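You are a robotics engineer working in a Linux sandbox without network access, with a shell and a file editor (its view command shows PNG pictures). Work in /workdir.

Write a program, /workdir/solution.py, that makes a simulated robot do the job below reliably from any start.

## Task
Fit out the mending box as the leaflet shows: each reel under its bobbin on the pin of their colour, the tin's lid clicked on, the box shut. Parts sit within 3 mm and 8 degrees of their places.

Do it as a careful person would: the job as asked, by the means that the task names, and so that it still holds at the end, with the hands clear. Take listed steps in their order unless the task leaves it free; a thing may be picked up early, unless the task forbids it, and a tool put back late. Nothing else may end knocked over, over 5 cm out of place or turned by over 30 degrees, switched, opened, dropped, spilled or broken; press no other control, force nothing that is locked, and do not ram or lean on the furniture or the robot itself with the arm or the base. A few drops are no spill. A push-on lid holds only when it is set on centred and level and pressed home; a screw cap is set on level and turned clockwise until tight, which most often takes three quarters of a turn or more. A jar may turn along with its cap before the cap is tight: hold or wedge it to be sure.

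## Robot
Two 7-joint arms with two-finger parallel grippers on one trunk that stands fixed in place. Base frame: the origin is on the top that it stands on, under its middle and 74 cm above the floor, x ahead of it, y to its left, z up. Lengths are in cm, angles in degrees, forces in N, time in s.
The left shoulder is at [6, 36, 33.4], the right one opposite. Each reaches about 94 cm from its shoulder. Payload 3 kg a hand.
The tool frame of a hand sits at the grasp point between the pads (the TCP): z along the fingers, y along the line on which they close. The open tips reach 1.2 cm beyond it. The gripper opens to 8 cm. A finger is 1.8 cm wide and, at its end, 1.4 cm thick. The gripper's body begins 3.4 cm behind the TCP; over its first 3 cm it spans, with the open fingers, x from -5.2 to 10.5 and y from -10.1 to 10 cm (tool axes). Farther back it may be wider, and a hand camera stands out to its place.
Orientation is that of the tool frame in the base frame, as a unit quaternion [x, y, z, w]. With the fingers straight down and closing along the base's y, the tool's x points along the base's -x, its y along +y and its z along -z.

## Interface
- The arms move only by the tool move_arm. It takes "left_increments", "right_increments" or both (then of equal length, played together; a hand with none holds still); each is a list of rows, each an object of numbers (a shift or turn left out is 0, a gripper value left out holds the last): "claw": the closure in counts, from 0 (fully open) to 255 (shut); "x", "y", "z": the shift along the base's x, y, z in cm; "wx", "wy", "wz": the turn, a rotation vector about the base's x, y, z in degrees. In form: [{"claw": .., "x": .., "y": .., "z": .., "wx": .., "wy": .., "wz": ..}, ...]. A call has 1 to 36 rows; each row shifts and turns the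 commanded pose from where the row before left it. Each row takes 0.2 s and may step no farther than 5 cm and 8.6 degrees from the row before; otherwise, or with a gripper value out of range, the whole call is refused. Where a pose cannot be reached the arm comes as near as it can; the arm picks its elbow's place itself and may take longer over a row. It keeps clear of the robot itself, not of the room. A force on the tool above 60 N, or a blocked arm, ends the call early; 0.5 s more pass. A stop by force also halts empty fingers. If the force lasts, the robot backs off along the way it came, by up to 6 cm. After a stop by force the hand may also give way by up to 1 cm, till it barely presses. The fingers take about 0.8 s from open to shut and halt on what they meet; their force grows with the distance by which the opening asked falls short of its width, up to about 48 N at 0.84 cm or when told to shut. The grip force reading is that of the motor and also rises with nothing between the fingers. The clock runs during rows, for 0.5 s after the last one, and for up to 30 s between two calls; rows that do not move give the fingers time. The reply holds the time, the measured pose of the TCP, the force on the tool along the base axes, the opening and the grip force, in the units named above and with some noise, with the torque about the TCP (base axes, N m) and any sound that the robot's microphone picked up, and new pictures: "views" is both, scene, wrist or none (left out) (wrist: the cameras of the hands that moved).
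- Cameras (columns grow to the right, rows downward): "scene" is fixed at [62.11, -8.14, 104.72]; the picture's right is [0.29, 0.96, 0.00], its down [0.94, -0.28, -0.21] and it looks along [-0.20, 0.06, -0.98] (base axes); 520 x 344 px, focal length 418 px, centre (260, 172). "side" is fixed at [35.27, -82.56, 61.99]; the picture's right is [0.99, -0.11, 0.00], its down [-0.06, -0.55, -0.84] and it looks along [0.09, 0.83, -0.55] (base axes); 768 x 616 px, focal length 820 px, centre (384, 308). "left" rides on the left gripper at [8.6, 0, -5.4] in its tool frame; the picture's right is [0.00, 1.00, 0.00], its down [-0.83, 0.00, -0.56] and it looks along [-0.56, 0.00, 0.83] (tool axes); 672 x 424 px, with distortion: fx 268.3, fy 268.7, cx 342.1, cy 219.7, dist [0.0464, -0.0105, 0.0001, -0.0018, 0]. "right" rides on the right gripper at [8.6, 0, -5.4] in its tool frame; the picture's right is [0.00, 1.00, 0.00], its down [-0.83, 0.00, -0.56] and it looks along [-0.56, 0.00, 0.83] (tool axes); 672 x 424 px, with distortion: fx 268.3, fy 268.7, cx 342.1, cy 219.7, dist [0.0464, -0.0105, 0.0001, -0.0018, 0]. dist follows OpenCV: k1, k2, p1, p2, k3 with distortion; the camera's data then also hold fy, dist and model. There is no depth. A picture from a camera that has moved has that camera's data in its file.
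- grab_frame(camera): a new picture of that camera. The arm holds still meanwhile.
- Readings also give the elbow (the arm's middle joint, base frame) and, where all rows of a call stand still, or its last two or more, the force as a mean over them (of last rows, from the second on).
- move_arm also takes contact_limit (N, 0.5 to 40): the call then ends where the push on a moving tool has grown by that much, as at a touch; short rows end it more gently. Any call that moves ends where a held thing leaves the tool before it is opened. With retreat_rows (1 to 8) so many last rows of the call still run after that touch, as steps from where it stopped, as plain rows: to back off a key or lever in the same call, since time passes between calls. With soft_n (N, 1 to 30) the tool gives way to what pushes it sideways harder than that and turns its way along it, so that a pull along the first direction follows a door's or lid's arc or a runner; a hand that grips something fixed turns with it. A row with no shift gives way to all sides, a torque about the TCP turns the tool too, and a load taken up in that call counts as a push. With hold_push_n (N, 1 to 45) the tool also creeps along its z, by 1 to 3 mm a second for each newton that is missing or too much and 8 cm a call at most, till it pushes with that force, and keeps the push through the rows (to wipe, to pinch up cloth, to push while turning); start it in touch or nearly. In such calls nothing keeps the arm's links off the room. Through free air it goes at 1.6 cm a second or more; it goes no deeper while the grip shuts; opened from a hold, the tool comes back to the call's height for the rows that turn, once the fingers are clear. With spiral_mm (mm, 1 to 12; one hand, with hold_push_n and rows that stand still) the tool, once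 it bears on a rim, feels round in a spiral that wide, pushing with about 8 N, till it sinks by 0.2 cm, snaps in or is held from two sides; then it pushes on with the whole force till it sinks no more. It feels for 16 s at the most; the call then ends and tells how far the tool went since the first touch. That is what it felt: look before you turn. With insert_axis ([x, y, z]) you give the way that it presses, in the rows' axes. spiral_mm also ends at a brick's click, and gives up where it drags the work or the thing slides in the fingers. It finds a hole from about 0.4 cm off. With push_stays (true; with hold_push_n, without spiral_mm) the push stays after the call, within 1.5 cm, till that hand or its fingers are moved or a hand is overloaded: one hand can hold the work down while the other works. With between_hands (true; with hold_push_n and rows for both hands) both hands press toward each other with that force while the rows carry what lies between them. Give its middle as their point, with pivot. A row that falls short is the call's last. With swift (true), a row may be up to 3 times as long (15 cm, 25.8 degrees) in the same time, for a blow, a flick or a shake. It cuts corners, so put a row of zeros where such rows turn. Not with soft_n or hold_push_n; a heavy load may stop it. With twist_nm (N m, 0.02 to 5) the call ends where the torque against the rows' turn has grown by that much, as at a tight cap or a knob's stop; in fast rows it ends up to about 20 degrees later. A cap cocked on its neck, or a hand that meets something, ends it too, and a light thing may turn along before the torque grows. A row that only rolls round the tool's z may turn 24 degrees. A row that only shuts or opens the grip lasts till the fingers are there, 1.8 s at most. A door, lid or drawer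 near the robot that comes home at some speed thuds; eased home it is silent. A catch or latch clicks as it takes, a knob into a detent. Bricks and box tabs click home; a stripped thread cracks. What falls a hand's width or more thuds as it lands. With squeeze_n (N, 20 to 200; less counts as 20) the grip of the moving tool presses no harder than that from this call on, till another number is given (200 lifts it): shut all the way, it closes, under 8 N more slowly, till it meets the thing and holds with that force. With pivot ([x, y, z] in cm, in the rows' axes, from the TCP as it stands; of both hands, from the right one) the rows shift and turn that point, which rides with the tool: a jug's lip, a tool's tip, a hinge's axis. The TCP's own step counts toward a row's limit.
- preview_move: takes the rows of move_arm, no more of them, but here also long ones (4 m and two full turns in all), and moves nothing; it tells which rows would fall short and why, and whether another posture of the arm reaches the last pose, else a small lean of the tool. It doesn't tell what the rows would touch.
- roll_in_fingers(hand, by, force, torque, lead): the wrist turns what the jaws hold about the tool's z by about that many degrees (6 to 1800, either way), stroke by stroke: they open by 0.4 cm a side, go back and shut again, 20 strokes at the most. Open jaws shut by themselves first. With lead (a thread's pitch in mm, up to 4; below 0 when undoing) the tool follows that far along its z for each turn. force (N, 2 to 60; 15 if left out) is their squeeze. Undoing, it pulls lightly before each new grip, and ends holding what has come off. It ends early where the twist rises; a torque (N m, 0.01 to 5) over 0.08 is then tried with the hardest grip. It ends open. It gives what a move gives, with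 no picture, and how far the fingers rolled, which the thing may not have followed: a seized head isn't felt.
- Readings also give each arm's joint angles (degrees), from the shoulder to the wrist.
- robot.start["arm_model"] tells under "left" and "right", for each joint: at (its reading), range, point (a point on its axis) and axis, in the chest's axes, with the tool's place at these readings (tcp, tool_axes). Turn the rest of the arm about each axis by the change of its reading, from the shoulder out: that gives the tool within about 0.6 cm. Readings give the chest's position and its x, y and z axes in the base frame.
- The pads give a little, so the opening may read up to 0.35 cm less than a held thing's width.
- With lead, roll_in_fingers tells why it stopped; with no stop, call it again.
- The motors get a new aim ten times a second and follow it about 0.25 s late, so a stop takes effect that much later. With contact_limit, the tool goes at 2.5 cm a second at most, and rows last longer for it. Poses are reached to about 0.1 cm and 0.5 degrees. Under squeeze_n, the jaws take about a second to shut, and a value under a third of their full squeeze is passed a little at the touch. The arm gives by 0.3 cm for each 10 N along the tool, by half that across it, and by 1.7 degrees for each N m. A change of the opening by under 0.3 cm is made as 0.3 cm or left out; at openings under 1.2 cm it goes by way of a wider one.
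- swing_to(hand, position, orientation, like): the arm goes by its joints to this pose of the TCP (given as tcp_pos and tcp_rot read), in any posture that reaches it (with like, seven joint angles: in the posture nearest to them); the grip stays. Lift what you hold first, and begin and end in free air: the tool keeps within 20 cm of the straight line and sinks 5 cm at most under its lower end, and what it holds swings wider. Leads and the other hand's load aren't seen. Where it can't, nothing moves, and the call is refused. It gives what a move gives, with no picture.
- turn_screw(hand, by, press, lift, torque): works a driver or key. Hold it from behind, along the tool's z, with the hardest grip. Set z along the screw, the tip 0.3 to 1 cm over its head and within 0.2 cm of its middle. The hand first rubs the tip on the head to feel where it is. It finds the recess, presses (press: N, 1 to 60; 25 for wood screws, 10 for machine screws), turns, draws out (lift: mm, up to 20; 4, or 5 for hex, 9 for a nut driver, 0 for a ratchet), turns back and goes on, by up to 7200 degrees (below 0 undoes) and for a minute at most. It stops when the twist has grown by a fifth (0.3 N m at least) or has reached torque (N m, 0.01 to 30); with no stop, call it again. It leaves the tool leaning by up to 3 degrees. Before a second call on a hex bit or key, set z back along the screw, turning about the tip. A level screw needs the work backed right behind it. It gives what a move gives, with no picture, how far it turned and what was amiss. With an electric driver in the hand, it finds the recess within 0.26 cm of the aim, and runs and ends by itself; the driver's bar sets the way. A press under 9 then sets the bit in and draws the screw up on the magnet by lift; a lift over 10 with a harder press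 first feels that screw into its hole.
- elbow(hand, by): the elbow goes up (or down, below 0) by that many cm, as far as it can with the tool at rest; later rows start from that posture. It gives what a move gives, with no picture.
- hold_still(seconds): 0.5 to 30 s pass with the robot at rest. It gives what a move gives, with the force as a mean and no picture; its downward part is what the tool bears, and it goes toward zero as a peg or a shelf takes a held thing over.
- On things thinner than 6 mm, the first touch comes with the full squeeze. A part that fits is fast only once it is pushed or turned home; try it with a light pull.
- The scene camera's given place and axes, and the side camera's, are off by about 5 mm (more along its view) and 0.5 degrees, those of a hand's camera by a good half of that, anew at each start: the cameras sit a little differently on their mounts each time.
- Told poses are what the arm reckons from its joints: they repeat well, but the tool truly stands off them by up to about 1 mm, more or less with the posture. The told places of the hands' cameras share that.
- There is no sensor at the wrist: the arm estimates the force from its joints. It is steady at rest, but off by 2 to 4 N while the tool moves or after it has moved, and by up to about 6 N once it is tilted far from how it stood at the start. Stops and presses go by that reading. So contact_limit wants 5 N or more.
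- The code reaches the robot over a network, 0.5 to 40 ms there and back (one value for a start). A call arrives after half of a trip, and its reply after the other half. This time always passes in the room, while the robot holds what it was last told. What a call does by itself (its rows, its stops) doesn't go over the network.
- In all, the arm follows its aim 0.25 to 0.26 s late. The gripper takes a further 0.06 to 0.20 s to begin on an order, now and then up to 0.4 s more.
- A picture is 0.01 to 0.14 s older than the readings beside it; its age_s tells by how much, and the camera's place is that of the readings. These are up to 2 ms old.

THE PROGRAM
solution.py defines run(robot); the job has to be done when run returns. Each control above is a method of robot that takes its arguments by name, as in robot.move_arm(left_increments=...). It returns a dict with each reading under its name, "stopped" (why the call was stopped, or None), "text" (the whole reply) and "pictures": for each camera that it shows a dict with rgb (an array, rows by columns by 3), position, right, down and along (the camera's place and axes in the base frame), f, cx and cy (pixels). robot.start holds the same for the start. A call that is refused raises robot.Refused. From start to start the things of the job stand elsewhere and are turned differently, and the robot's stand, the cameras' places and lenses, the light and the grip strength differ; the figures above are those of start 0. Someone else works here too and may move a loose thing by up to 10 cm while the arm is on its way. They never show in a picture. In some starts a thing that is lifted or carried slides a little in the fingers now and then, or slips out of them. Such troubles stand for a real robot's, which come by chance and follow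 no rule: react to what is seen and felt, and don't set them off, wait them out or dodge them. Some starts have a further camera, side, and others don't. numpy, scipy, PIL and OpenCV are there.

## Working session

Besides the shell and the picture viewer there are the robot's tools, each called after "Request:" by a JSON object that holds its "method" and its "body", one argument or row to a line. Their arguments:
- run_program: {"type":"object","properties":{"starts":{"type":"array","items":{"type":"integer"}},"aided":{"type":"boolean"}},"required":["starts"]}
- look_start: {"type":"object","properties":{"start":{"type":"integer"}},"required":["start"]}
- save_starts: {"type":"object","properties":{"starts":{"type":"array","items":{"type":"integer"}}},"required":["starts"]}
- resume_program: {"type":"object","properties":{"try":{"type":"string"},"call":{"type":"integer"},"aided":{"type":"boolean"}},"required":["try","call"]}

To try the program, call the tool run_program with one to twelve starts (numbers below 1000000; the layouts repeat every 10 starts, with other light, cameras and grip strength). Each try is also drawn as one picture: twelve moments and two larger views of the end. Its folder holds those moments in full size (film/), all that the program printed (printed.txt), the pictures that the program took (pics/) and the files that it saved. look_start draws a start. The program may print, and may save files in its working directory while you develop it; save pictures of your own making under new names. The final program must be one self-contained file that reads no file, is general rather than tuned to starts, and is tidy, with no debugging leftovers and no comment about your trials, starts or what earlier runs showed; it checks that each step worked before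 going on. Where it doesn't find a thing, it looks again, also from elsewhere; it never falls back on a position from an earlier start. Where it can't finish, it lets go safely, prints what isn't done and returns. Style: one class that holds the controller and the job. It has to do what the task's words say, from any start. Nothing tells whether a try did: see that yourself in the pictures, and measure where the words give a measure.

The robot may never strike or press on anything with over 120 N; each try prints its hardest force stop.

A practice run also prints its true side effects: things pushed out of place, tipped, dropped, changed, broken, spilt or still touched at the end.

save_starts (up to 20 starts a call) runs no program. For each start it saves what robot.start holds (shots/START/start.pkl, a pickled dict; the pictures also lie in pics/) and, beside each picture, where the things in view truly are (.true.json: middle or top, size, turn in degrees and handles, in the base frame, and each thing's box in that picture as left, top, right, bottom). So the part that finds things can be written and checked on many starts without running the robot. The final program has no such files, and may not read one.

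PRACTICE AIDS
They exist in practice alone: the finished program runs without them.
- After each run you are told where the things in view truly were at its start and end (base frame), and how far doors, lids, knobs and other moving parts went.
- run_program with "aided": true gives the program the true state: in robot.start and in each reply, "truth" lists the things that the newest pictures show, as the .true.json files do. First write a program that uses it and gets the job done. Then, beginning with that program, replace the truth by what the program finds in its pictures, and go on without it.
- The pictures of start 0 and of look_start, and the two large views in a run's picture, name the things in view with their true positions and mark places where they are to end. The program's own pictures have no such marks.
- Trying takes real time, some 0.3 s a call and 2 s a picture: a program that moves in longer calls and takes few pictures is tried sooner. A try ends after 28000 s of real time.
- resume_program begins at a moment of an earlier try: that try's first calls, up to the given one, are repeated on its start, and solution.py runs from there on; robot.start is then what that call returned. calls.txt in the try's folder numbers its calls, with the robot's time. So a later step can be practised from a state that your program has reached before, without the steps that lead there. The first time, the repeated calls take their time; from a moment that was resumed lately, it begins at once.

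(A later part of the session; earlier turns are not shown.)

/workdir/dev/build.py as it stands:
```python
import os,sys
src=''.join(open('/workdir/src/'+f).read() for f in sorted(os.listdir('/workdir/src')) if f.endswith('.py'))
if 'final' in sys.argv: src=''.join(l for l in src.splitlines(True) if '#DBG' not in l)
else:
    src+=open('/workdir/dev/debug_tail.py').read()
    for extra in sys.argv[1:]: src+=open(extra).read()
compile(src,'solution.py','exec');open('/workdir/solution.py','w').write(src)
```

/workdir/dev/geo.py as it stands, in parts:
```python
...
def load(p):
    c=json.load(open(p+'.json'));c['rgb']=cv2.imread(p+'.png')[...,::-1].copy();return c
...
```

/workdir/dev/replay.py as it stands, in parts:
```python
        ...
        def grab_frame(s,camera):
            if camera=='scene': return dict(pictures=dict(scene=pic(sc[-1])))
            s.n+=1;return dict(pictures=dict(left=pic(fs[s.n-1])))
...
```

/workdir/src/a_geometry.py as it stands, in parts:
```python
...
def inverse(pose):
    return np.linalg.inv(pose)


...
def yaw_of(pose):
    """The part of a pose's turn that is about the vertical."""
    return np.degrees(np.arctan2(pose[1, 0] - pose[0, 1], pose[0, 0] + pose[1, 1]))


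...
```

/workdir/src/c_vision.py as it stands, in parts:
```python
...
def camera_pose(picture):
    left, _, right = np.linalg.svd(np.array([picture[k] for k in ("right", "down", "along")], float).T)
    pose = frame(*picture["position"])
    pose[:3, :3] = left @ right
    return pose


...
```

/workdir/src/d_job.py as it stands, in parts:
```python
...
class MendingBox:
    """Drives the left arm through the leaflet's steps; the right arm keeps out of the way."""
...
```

View /workdir/dev/a.png

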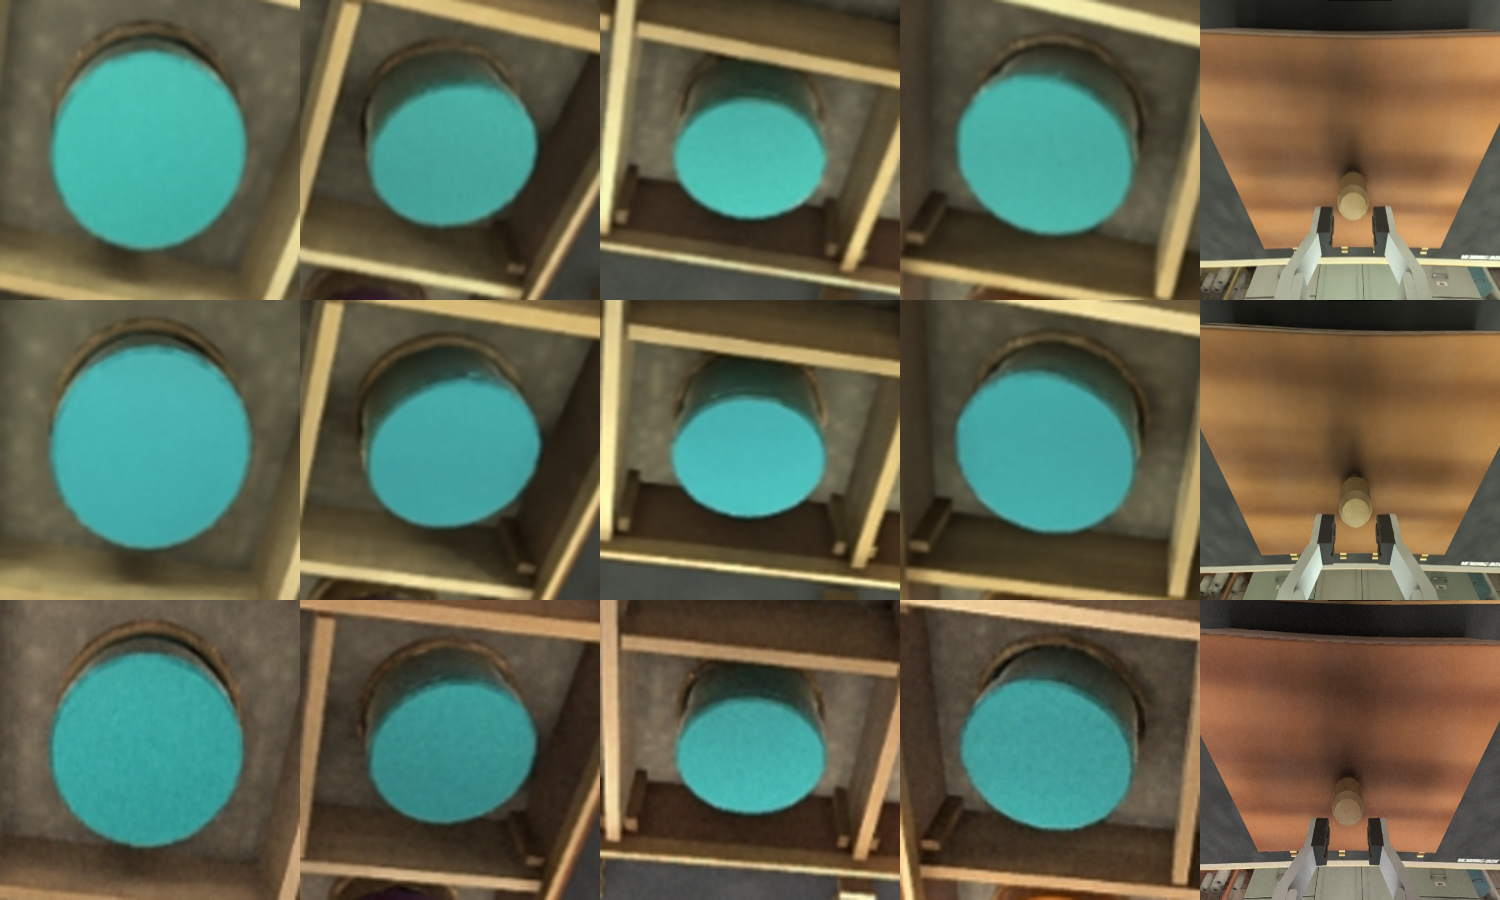

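View /workdir/runs/039_start109/film.png

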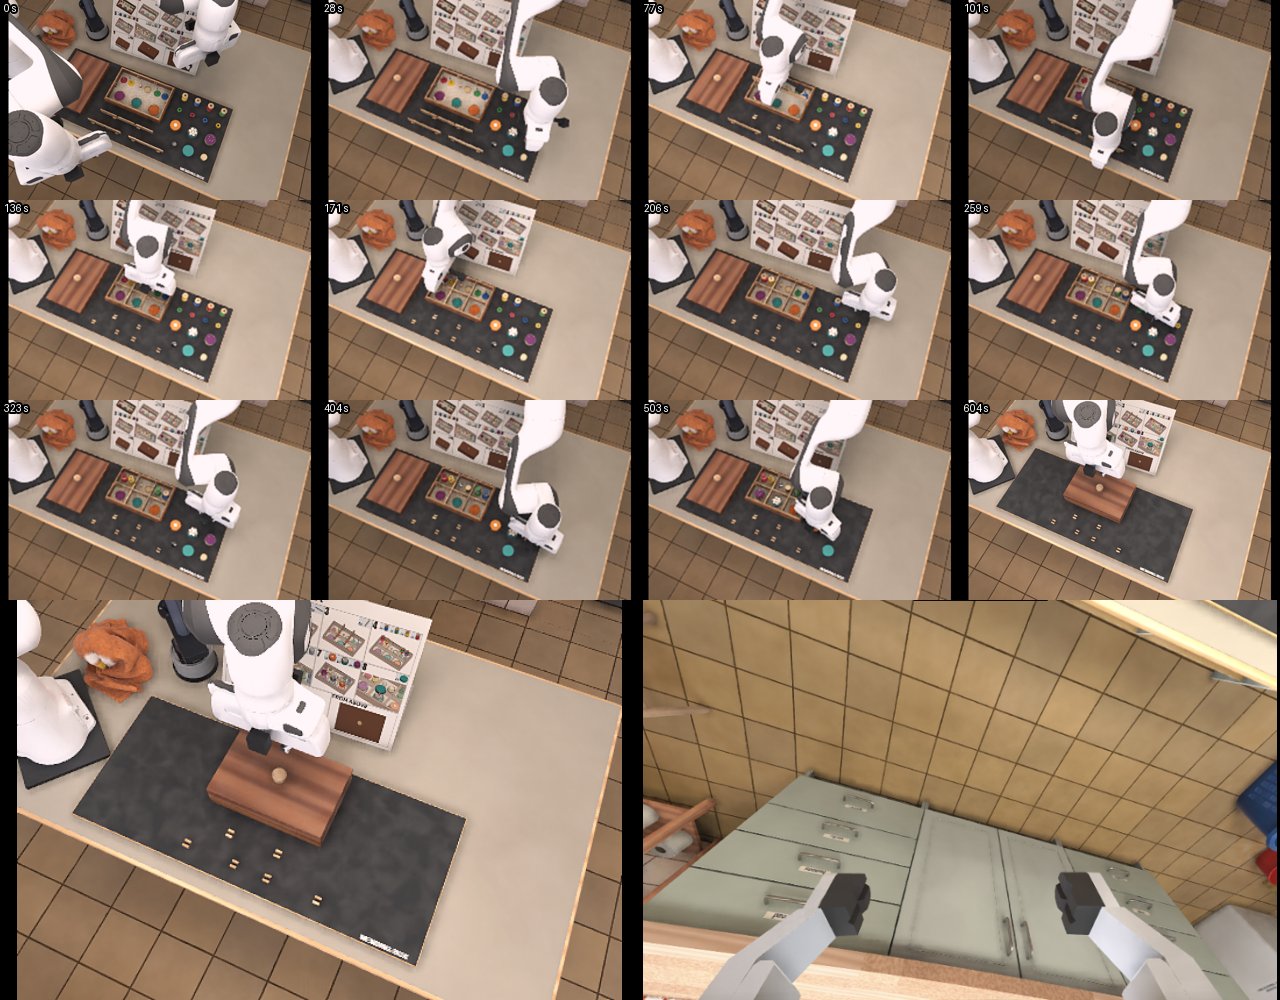

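```bash
cd /workdir; python3 - <<'E'
exec(open('/workdir/dev/lib.py').read())
import json
R=pickle.load(open('dev/t52.pkl','rb'))
print(sorted((round(float(o['shut tin'][6]),2),round(float(o['shut tin'][3]),2),d[5:]) for d,o in R if isinstance(o,dict))[-14:])
st=pickle.load(open('shots/0/start.pkl','rb'))
class R: start=st
j=MendingBox(R())
for s in (104,105):
    d=f'runs/039_start{s}/pics/'
    ids=sorted(int(f.split('/')[-1].split('_')[0]) for f in glob.glob(d+'*_left.json'))
    for i in ids[-22:-8]:
        h=camera_pose(json.load(open(f'{d}{i:03d}_left.json')))@inverse(j.told_mount)
        print(s,i,h[:3,3].round(2),round(yaw_of(h)))
E
tail -62 runs/039_start104/calls.txt | head -36 | tr '\n' ';'; echo; for s in 92 93 95 96 97 98 99 100 102 103; do echo "-- $s"; sed -n "/== tin's lid/,/== box's lid/p" runs/038_start$s/log.txt | grep "NOTE\|inserted\|press\|result" | cut -c1-110; done
```

```text
[(0.03, 0.05, '025_start71'), (0.03, 0.06, '016_start33'), (0.04, 0.03, '022_start65'), (0.04, 0.04, '016_start32'), (0.04, 0.04, '019_start50'), (0.04, 0.04, '019_start51'), (0.04, 0.04, '022_start56'), (0.04, 0.04, '022_start61'), (0.04, 0.04, '022_start66'), (0.04, 0.05, '025_start79'), (0.06, 0.06, '022_start63'), (0.08, 0.08, '022_start67'), (0.12, 0.14, '025_start78'), (0.13, 0.14, '022_start62')]
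104 338 [51.51 12.43  8.22] 175
104 340 [51.58 12.47  3.41] 175
104 342 [51.56 12.39  2.58] 175
104 345 [51.5  12.51  7.59] 175
104 348 [72.77 17.71  7.61] -57
104 350 [72.84 17.63  1.53] -57
104 352 [72.84 17.64  1.53] -57
104 356 [45.65  7.04  7.74] -90
104 358 [45.69  6.98  4.8 ] -90
104 360 [45.58  6.99  3.87] -90
104 369 [45.51  7.04  7.46] -90
104 371 [43.03  9.82 13.02] 145
104 373 [43.08  9.9  13.16] -125
104 376 [43.08  9.84 13.16] -35
105 341 [50.9   9.7   8.21] -90
105 343 [50.92  9.66  3.38] -90
105 345 [50.93  9.63  2.54] -90
105 348 [50.87  9.68  7.51] -90
105 351 [72.08 14.73  7.5 ] -65
105 353 [72.1  14.61  1.44] -65
105 355 [72.1  14.64  1.42] -65
105 358 [44.98  4.23  7.67] -90
105 361 [44.93  4.24  4.74] -90
105 363 [45.03  4.14  3.74] -90
105 371 [45.    4.18  7.42] -90
105 373 [42.32  7.02 13.02] 141
105 375 [42.45  7.04 13.01] -128
105 377 [42.35  7.05 13.15] -39
300 460.4 s move_arm;301 465.6 s move_arm;302 465.6 s grab_frame;303 468.5 s move_arm;304 468.5 s grab_frame;305 471.2 s move_arm;306 471.2 s grab_frame;307 472.5 s move_arm;308 474.2 s move_arm;309 474.2 s grab_frame;310 475.4 s preview_move;311 479.5 s move_arm;312 479.5 s grab_frame;313 483.0 s move_arm;314 483.0 s grab_frame;315 485.3 s move_arm;316 485.3 s grab_frame;317 486.5 s move_arm;318 490.7 s move_arm;319 490.7 s grab_frame;320 492.9 s move_arm;321 492.9 s grab_frame;322 495.3 s move_arm;323 495.3 s grab_frame;324 496.6 s move_arm;325 497.9 s move_arm;326 498.8 s move_arm;327 501.3 s move_arm;328 503.1 s move_arm;329 503.8 s move_arm;330 506.2 s move_arm;331 507.3 s move_arm;332 507.3 s grab_frame;333 511.4 s move_arm;334 511.4 s grab_frame;335 514.6 s move_arm;
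-- 92
[v123]   NOTE 497.50 {'stopped in row 8 (left hand)': 'the force on the tool changed by as much'} [-0.2, -0.5,
[v123]   inserted [0.08 0.07 0.07] [-0.2, -0.5, 2.1] 4.37
[v124]   NOTE 507.90 {'heard': 'snap', 'stopped in row 10 (left hand)': 'the force on the tool changed by as m
[v124]   press [ 0.04  0.13 -0.13] [-2.1, 0.7, 4.5]
[v125]   result 93 e0.68 c0.76 [0.03 0.   0.03] yaw 0.0 axis [-0.3 -0.1]
-- 93
[v137]   inserted [0.09 0.1  0.03] [-2.1, 0.9, 5.1] 4.34
[v138]   NOTE 583.20 {'stopped in row 9 (left hand)': 'the force on the tool changed by as much'} [0.5, -2.8, 
[v138]   press [0.06 0.03 0.03] [0.5, -2.8, 2.2]
[v138]   NOTE 585.50 {'heard': 'snap', 'stopped in row 9 (left hand)': 'the force on the tool changed by as mu
[v138]   press [ 0.    0.04 -0.08] [-0.4, -0.8, 2.5]
[v139]   result 93 e0.72 c0.80 [ 0.02 -0.09 -0.04] yaw 0.0 axis [-0.3 -0.4]
-- 95
[v122]   NOTE 484.70 {'stopped in row 8 (left hand)': 'the force on the tool changed by as much'} [0.7, 2.0, 2
[v122]   inserted [0.03 0.1  0.08] [0.7, 2.0, 2.3] 4.38
[v123]   NOTE 494.20 {'heard': 'snap', 'stopped in row 10 (left hand)': 'the force on the tool changed by as m
[v123]   press [ 0.06  0.05 -0.09] [-0.9, 2.0, 4.5]
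[v124]   result 93 e0.65 c0.81 [ 0.05  0.04 -0.01] yaw -0.0 axis [-0.4 -0.3]
-- 96
[v140]   NOTE 580.50 {'stopped in row 8 (left hand)': 'the force on the tool changed by as much'} [1.8, -1.6, 
[v140]   inserted [ 0.11 -0.    0.09] [1.8, -1.6, 0.8] 4.37
[v141]   NOTE 591.20 {'stopped in row 10 (left hand)': 'the force on the tool changed by as much'} [0.2, -0.3,
[v141]   press [0.07 0.16 0.01] [0.2, -0.3, 2.6]
[v141]   NOTE 593.60 {'heard': 'snap', 'stopped in row 9 (left hand)': 'the force on the tool changed by as mu
[v141]   press [ 0.12  0.19 -0.15] [-0.8, -1.1, 5.6]
[v142]   result 93 e0.69 c0.76 [0.   0.06 0.  ] yaw -0.0 axis [-0.4 -0.1]
-- 97
[v144]   NOTE 577.10 {'stopped in row 8 (left hand)': 'the force on the tool changed by as much'} [0.1, -0.2, 
[v144]   inserted [0.01 0.01 0.06] [0.1, -0.2, -0.1] 4.37
[v145]   NOTE 586.40 {'heard': 'snap', 'stopped in row 10 (left hand)': 'the force on the tool changed by as m
[v145]   press [ 0.05  0.06 -0.06] [1.6, 1.2, 3.4]
[v146]   result 92 e0.70 c0.82 [-0.03 -0.03 -0.03] yaw 0.0 axis [-0.3 -0.3]
-- 98
[v122]   inserted [0.01 0.09 0.02] [-1.0, 0.7, 6.3] 4.36
[v123]   NOTE 517.90 {'stopped in row 9 (left hand)': 'the force on the tool changed by as much'} [0.4, -0.5, 
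[v123]   press [0.03 0.06 0.05] [0.4, -0.5, 0.9]
[v123]   NOTE 520.30 {'heard': 'snap', 'stopped in row 9 (left hand)': 'the force on the tool changed by as mu
[v123]   press [ 0.1   0.07 -0.07] [0.1, -0.8, 4.1]
[v124]   result 93 e0.66 c0.75 [0.03 0.04 0.  ] yaw -0.0 axis [-0.3 -0.2]
-- 99
[v136]   NOTE 557.90 {'stopped in row 6 (left hand)': 'the force on the tool changed by as much'} [1.3, -0.8, 
[v136]   inserted [0.03 0.03 0.34] [1.3, -0.8, 0.0] 4.35
[v137]   NOTE 569.20 {'heard': 'snap', 'stopped in row 11 (left hand)': 'the force on the tool changed by as m
[v137]   press [ 0.09  0.08 -0.35] [0.6, 0.4, 2.3]
[v138]   result 93 e0.74 c0.83 [-0.01  0.06 -0.03] yaw -0.0 axis [-0.2 -0.5]
-- 100
[v134]   NOTE 541.10 {'heard': 'snap', 'stopped in row 8 (left hand)': 'the force on the tool changed by as mu
[v134]   inserted [0.03 0.05 0.02] [-0.1, 0.2, -0.6] 4.37
[v136]   result 92 e0.78 c0.80 [ 0.07 -0.01  0.03] yaw -0.0 axis [-0.4 -0.2]
-- 102
[v122]   NOTE 484.10 {'stopped in row 6 (left hand)': 'the force on the tool changed by as much'} [-0.4, -0.9,
[v122]   inserted [0.03 0.03 0.36] [-0.4, -0.9, 0.6] 4.36
[v123]   NOTE 495.20 {'heard': 'snap', 'stopped in row 11 (left hand)': 'the force on the tool changed by as m
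[v123]   press [ 0.02 -0.   -0.46] [0.1, -0.9, 4.1]
[v124]   result 93 e0.69 c0.78 [-0.1   0.07 -0.02] yaw 0.0 axis [-0.4 -0.5]
-- 103
[v123]   NOTE 497.30 {'stopped in row 9 (left hand)': 'the force on the tool changed by as much'} [-1.0, 0.0, 
[v123]   inserted [0.04 0.08 0.08] [-1.0, 0.0, 2.2] 4.37
[v124]   NOTE 508.80 {'stopped in row 9 (left hand)': 'the force on the tool changed by as much'} [-0.7, -0.8,
[v124]   press [0.05 0.05 0.04] [-0.7, -0.8, 3.9]
[v124]   NOTE 511.10 {'heard': 'snap', 'stopped in row 9 (left hand)': 'the force on the tool changed by as mu
[v124]   press [ 0.09  0.08 -0.09] [-1.5, -1.3, 4.4]
[v125]   result 94 e0.67 c0.81 [ 0.02  0.05 -0.02] yaw 0.0 axis [-0.3 -0.4]
```

```bash
cd /workdir; cat > solution.py <<'E'
def show(robot, what):
    r=robot.grab_frame(camera='left');T=r['truth'];T=T['things'] if isinstance(T,dict) else T
    print(what,[(x['name'],x.get('centre'),x.get('tilt')) for x in T if 'tin' in x['name'].split() or 'long' in x['name']])
def run(robot):
    m=lambda rows,**o: robot.move_arm(left_increments=rows,**o)
    show(robot,'before')
    m([{'claw':95},{'z':0.0}]);m([{'z':-0.36}]*10,contact_limit=10)
    r=m([{'claw':255},{'z':0.0},{'z':0.0}],squeeze_n=25);print(r['left_gripper_width'],r['left_tcp_pos'],r.get('heard'))
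    r=m([{'z':0.1}]*4);print(r.get('heard'));show(robot,'lifted')
    m([{'z':-0.1}]*4,contact_limit=8);m([{'claw':95},{'z':0.0}]);m([{'z':0.9}]*4);m([{'claw':255},{'z':0.0},{'z':0.0}])
    show(robot,'back')
    r=m([{'z':-0.2}]*25,contact_limit=36);print(r['left_tcp_pos'],r.get('heard'));m([{'z':0.9}]*4)
    show(robot,'pressed')
E
```

```text
(no output)
```

Request:
{"method": "resume_program", "body": {
  "try": "039_start104",
  "call": 332,
  "aided": true
}}

```text
start 104: the program ran to its end; ended at 527 s after 14 calls; force stops 0; side effects: none; picture: runs/043_start104/film.png
truly, at the start (base frame, cm): long divider middle [51.6, 0.1, 1.6], turned 42.0 degrees; short divider middle [49.9, -8.8, 1.6], turned 42.0 degrees; short divider middle [63.7, 3.5, 1.6], turned 42.0 degrees; red cotton reel middle [60.6, 34.3, 1.9], turned 42.0 degrees; red wound bobbin middle [60.3, 26.0, 0.7], turned 42.0 degrees; yellow cotton reel middle [52.1, 26.7, 1.9], turned 42.0 degrees; yellow wound bobbin middle [68.9, 33.6, 0.7], turned 42.0 degrees; green cotton reel middle [64.9, 38.1, 1.9], turned 42.0 degrees; green wound bobbin middle [56.1, 22.2, 0.7], turned 42.0 degrees; blue cotton reel middle [56.3, 30.5, 1.9], turned 42.0 degrees; blue wound bobbin middle [64.6, 29.8, 0.7], turned 42.0 degrees; pincushion middle [72.7, 27.6, 1.8], turned 42.0 degrees; round tape measure middle [61.5, 17.6, 1.0], turned 42.0 degrees; thread wax cake middle [77.7, 22.0, 1.0], turned 42.0 degrees; button tin middle [67.1, 22.6, 1.2], turned 42.0 degrees; thimble middle [68.3, 13.7, 1.2], turned 42.0 degrees
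truly, at the end (base frame, cm): long divider middle [43.1, 9.8, 2.1], turned 42.0 degrees; short divider middle [46.1, 12.6, 2.1], turned 132.0 degrees; short divider middle [40.1, 7.2, 2.1], turned 132.0 degrees; red cotton reel middle [33.2, 6.1, 2.4], turned -23.0 degrees; red wound bobbin middle [33.1, 6.1, 4.8], turned -30.0 degrees; yellow cotton reel middle [35.8, 8.5, 2.4], turned 94.0 degrees; yellow wound bobbin middle [35.8, 8.5, 4.8], turned -24.0 degrees; green cotton reel middle [45.2, 17.0, 2.4], turned -65.0 degrees; green wound bobbin middle [45.1, 16.9, 4.8], turned 29.0 degrees; blue cotton reel middle [47.9, 19.4, 2.4], turned 93.0 degrees; blue wound bobbin middle [47.9, 19.3, 4.8], turned -40.0 degrees; pincushion middle [39.6, 1.6, 2.3], turned -95.0 degrees; round tape measure middle [51.6, 12.4, 1.5], turned -77.0 degrees; thread wax cake middle [41.7, 13.9, 1.5], turned -41.0 degrees; button tin middle [45.6, 7.1, 1.7], turned -85.0 degrees; thimble middle [39.2, 11.5, 1.7], turned -14.0 degrees
before [('long divider', [43.1, 9.8, 2.1], 0), ('button tin', [45.6, 7.1, 1.7], 0)]
4.37 [45.59, 6.96, 3.86] None
None
lifted [('long divider', [43.1, 9.8, 2.1], 0), ('button tin', [45.6, 7.1, 2.1], 0)]
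back [('long divider', [43.1, 9.8, 2.1], 0), ('button tin', [45.6, 7.0, 1.7], 0)]
[45.73, 6.92, 4.7] None
pressed [('long divider', [43.1, 9.8, 2.1], 0), ('button tin', [45.6, 7.1, 1.7], 0)]
```

```bash
cd /workdir; python3 dev/build.py final; awk 'length>120' solution.py; cp solution.py old/final_candidate7.py; grep -n "DBG\|log(\|truth\|open(" solution.py; ps aux | grep "dev/" | grep -v grep | wc -l
```

```text
3
```

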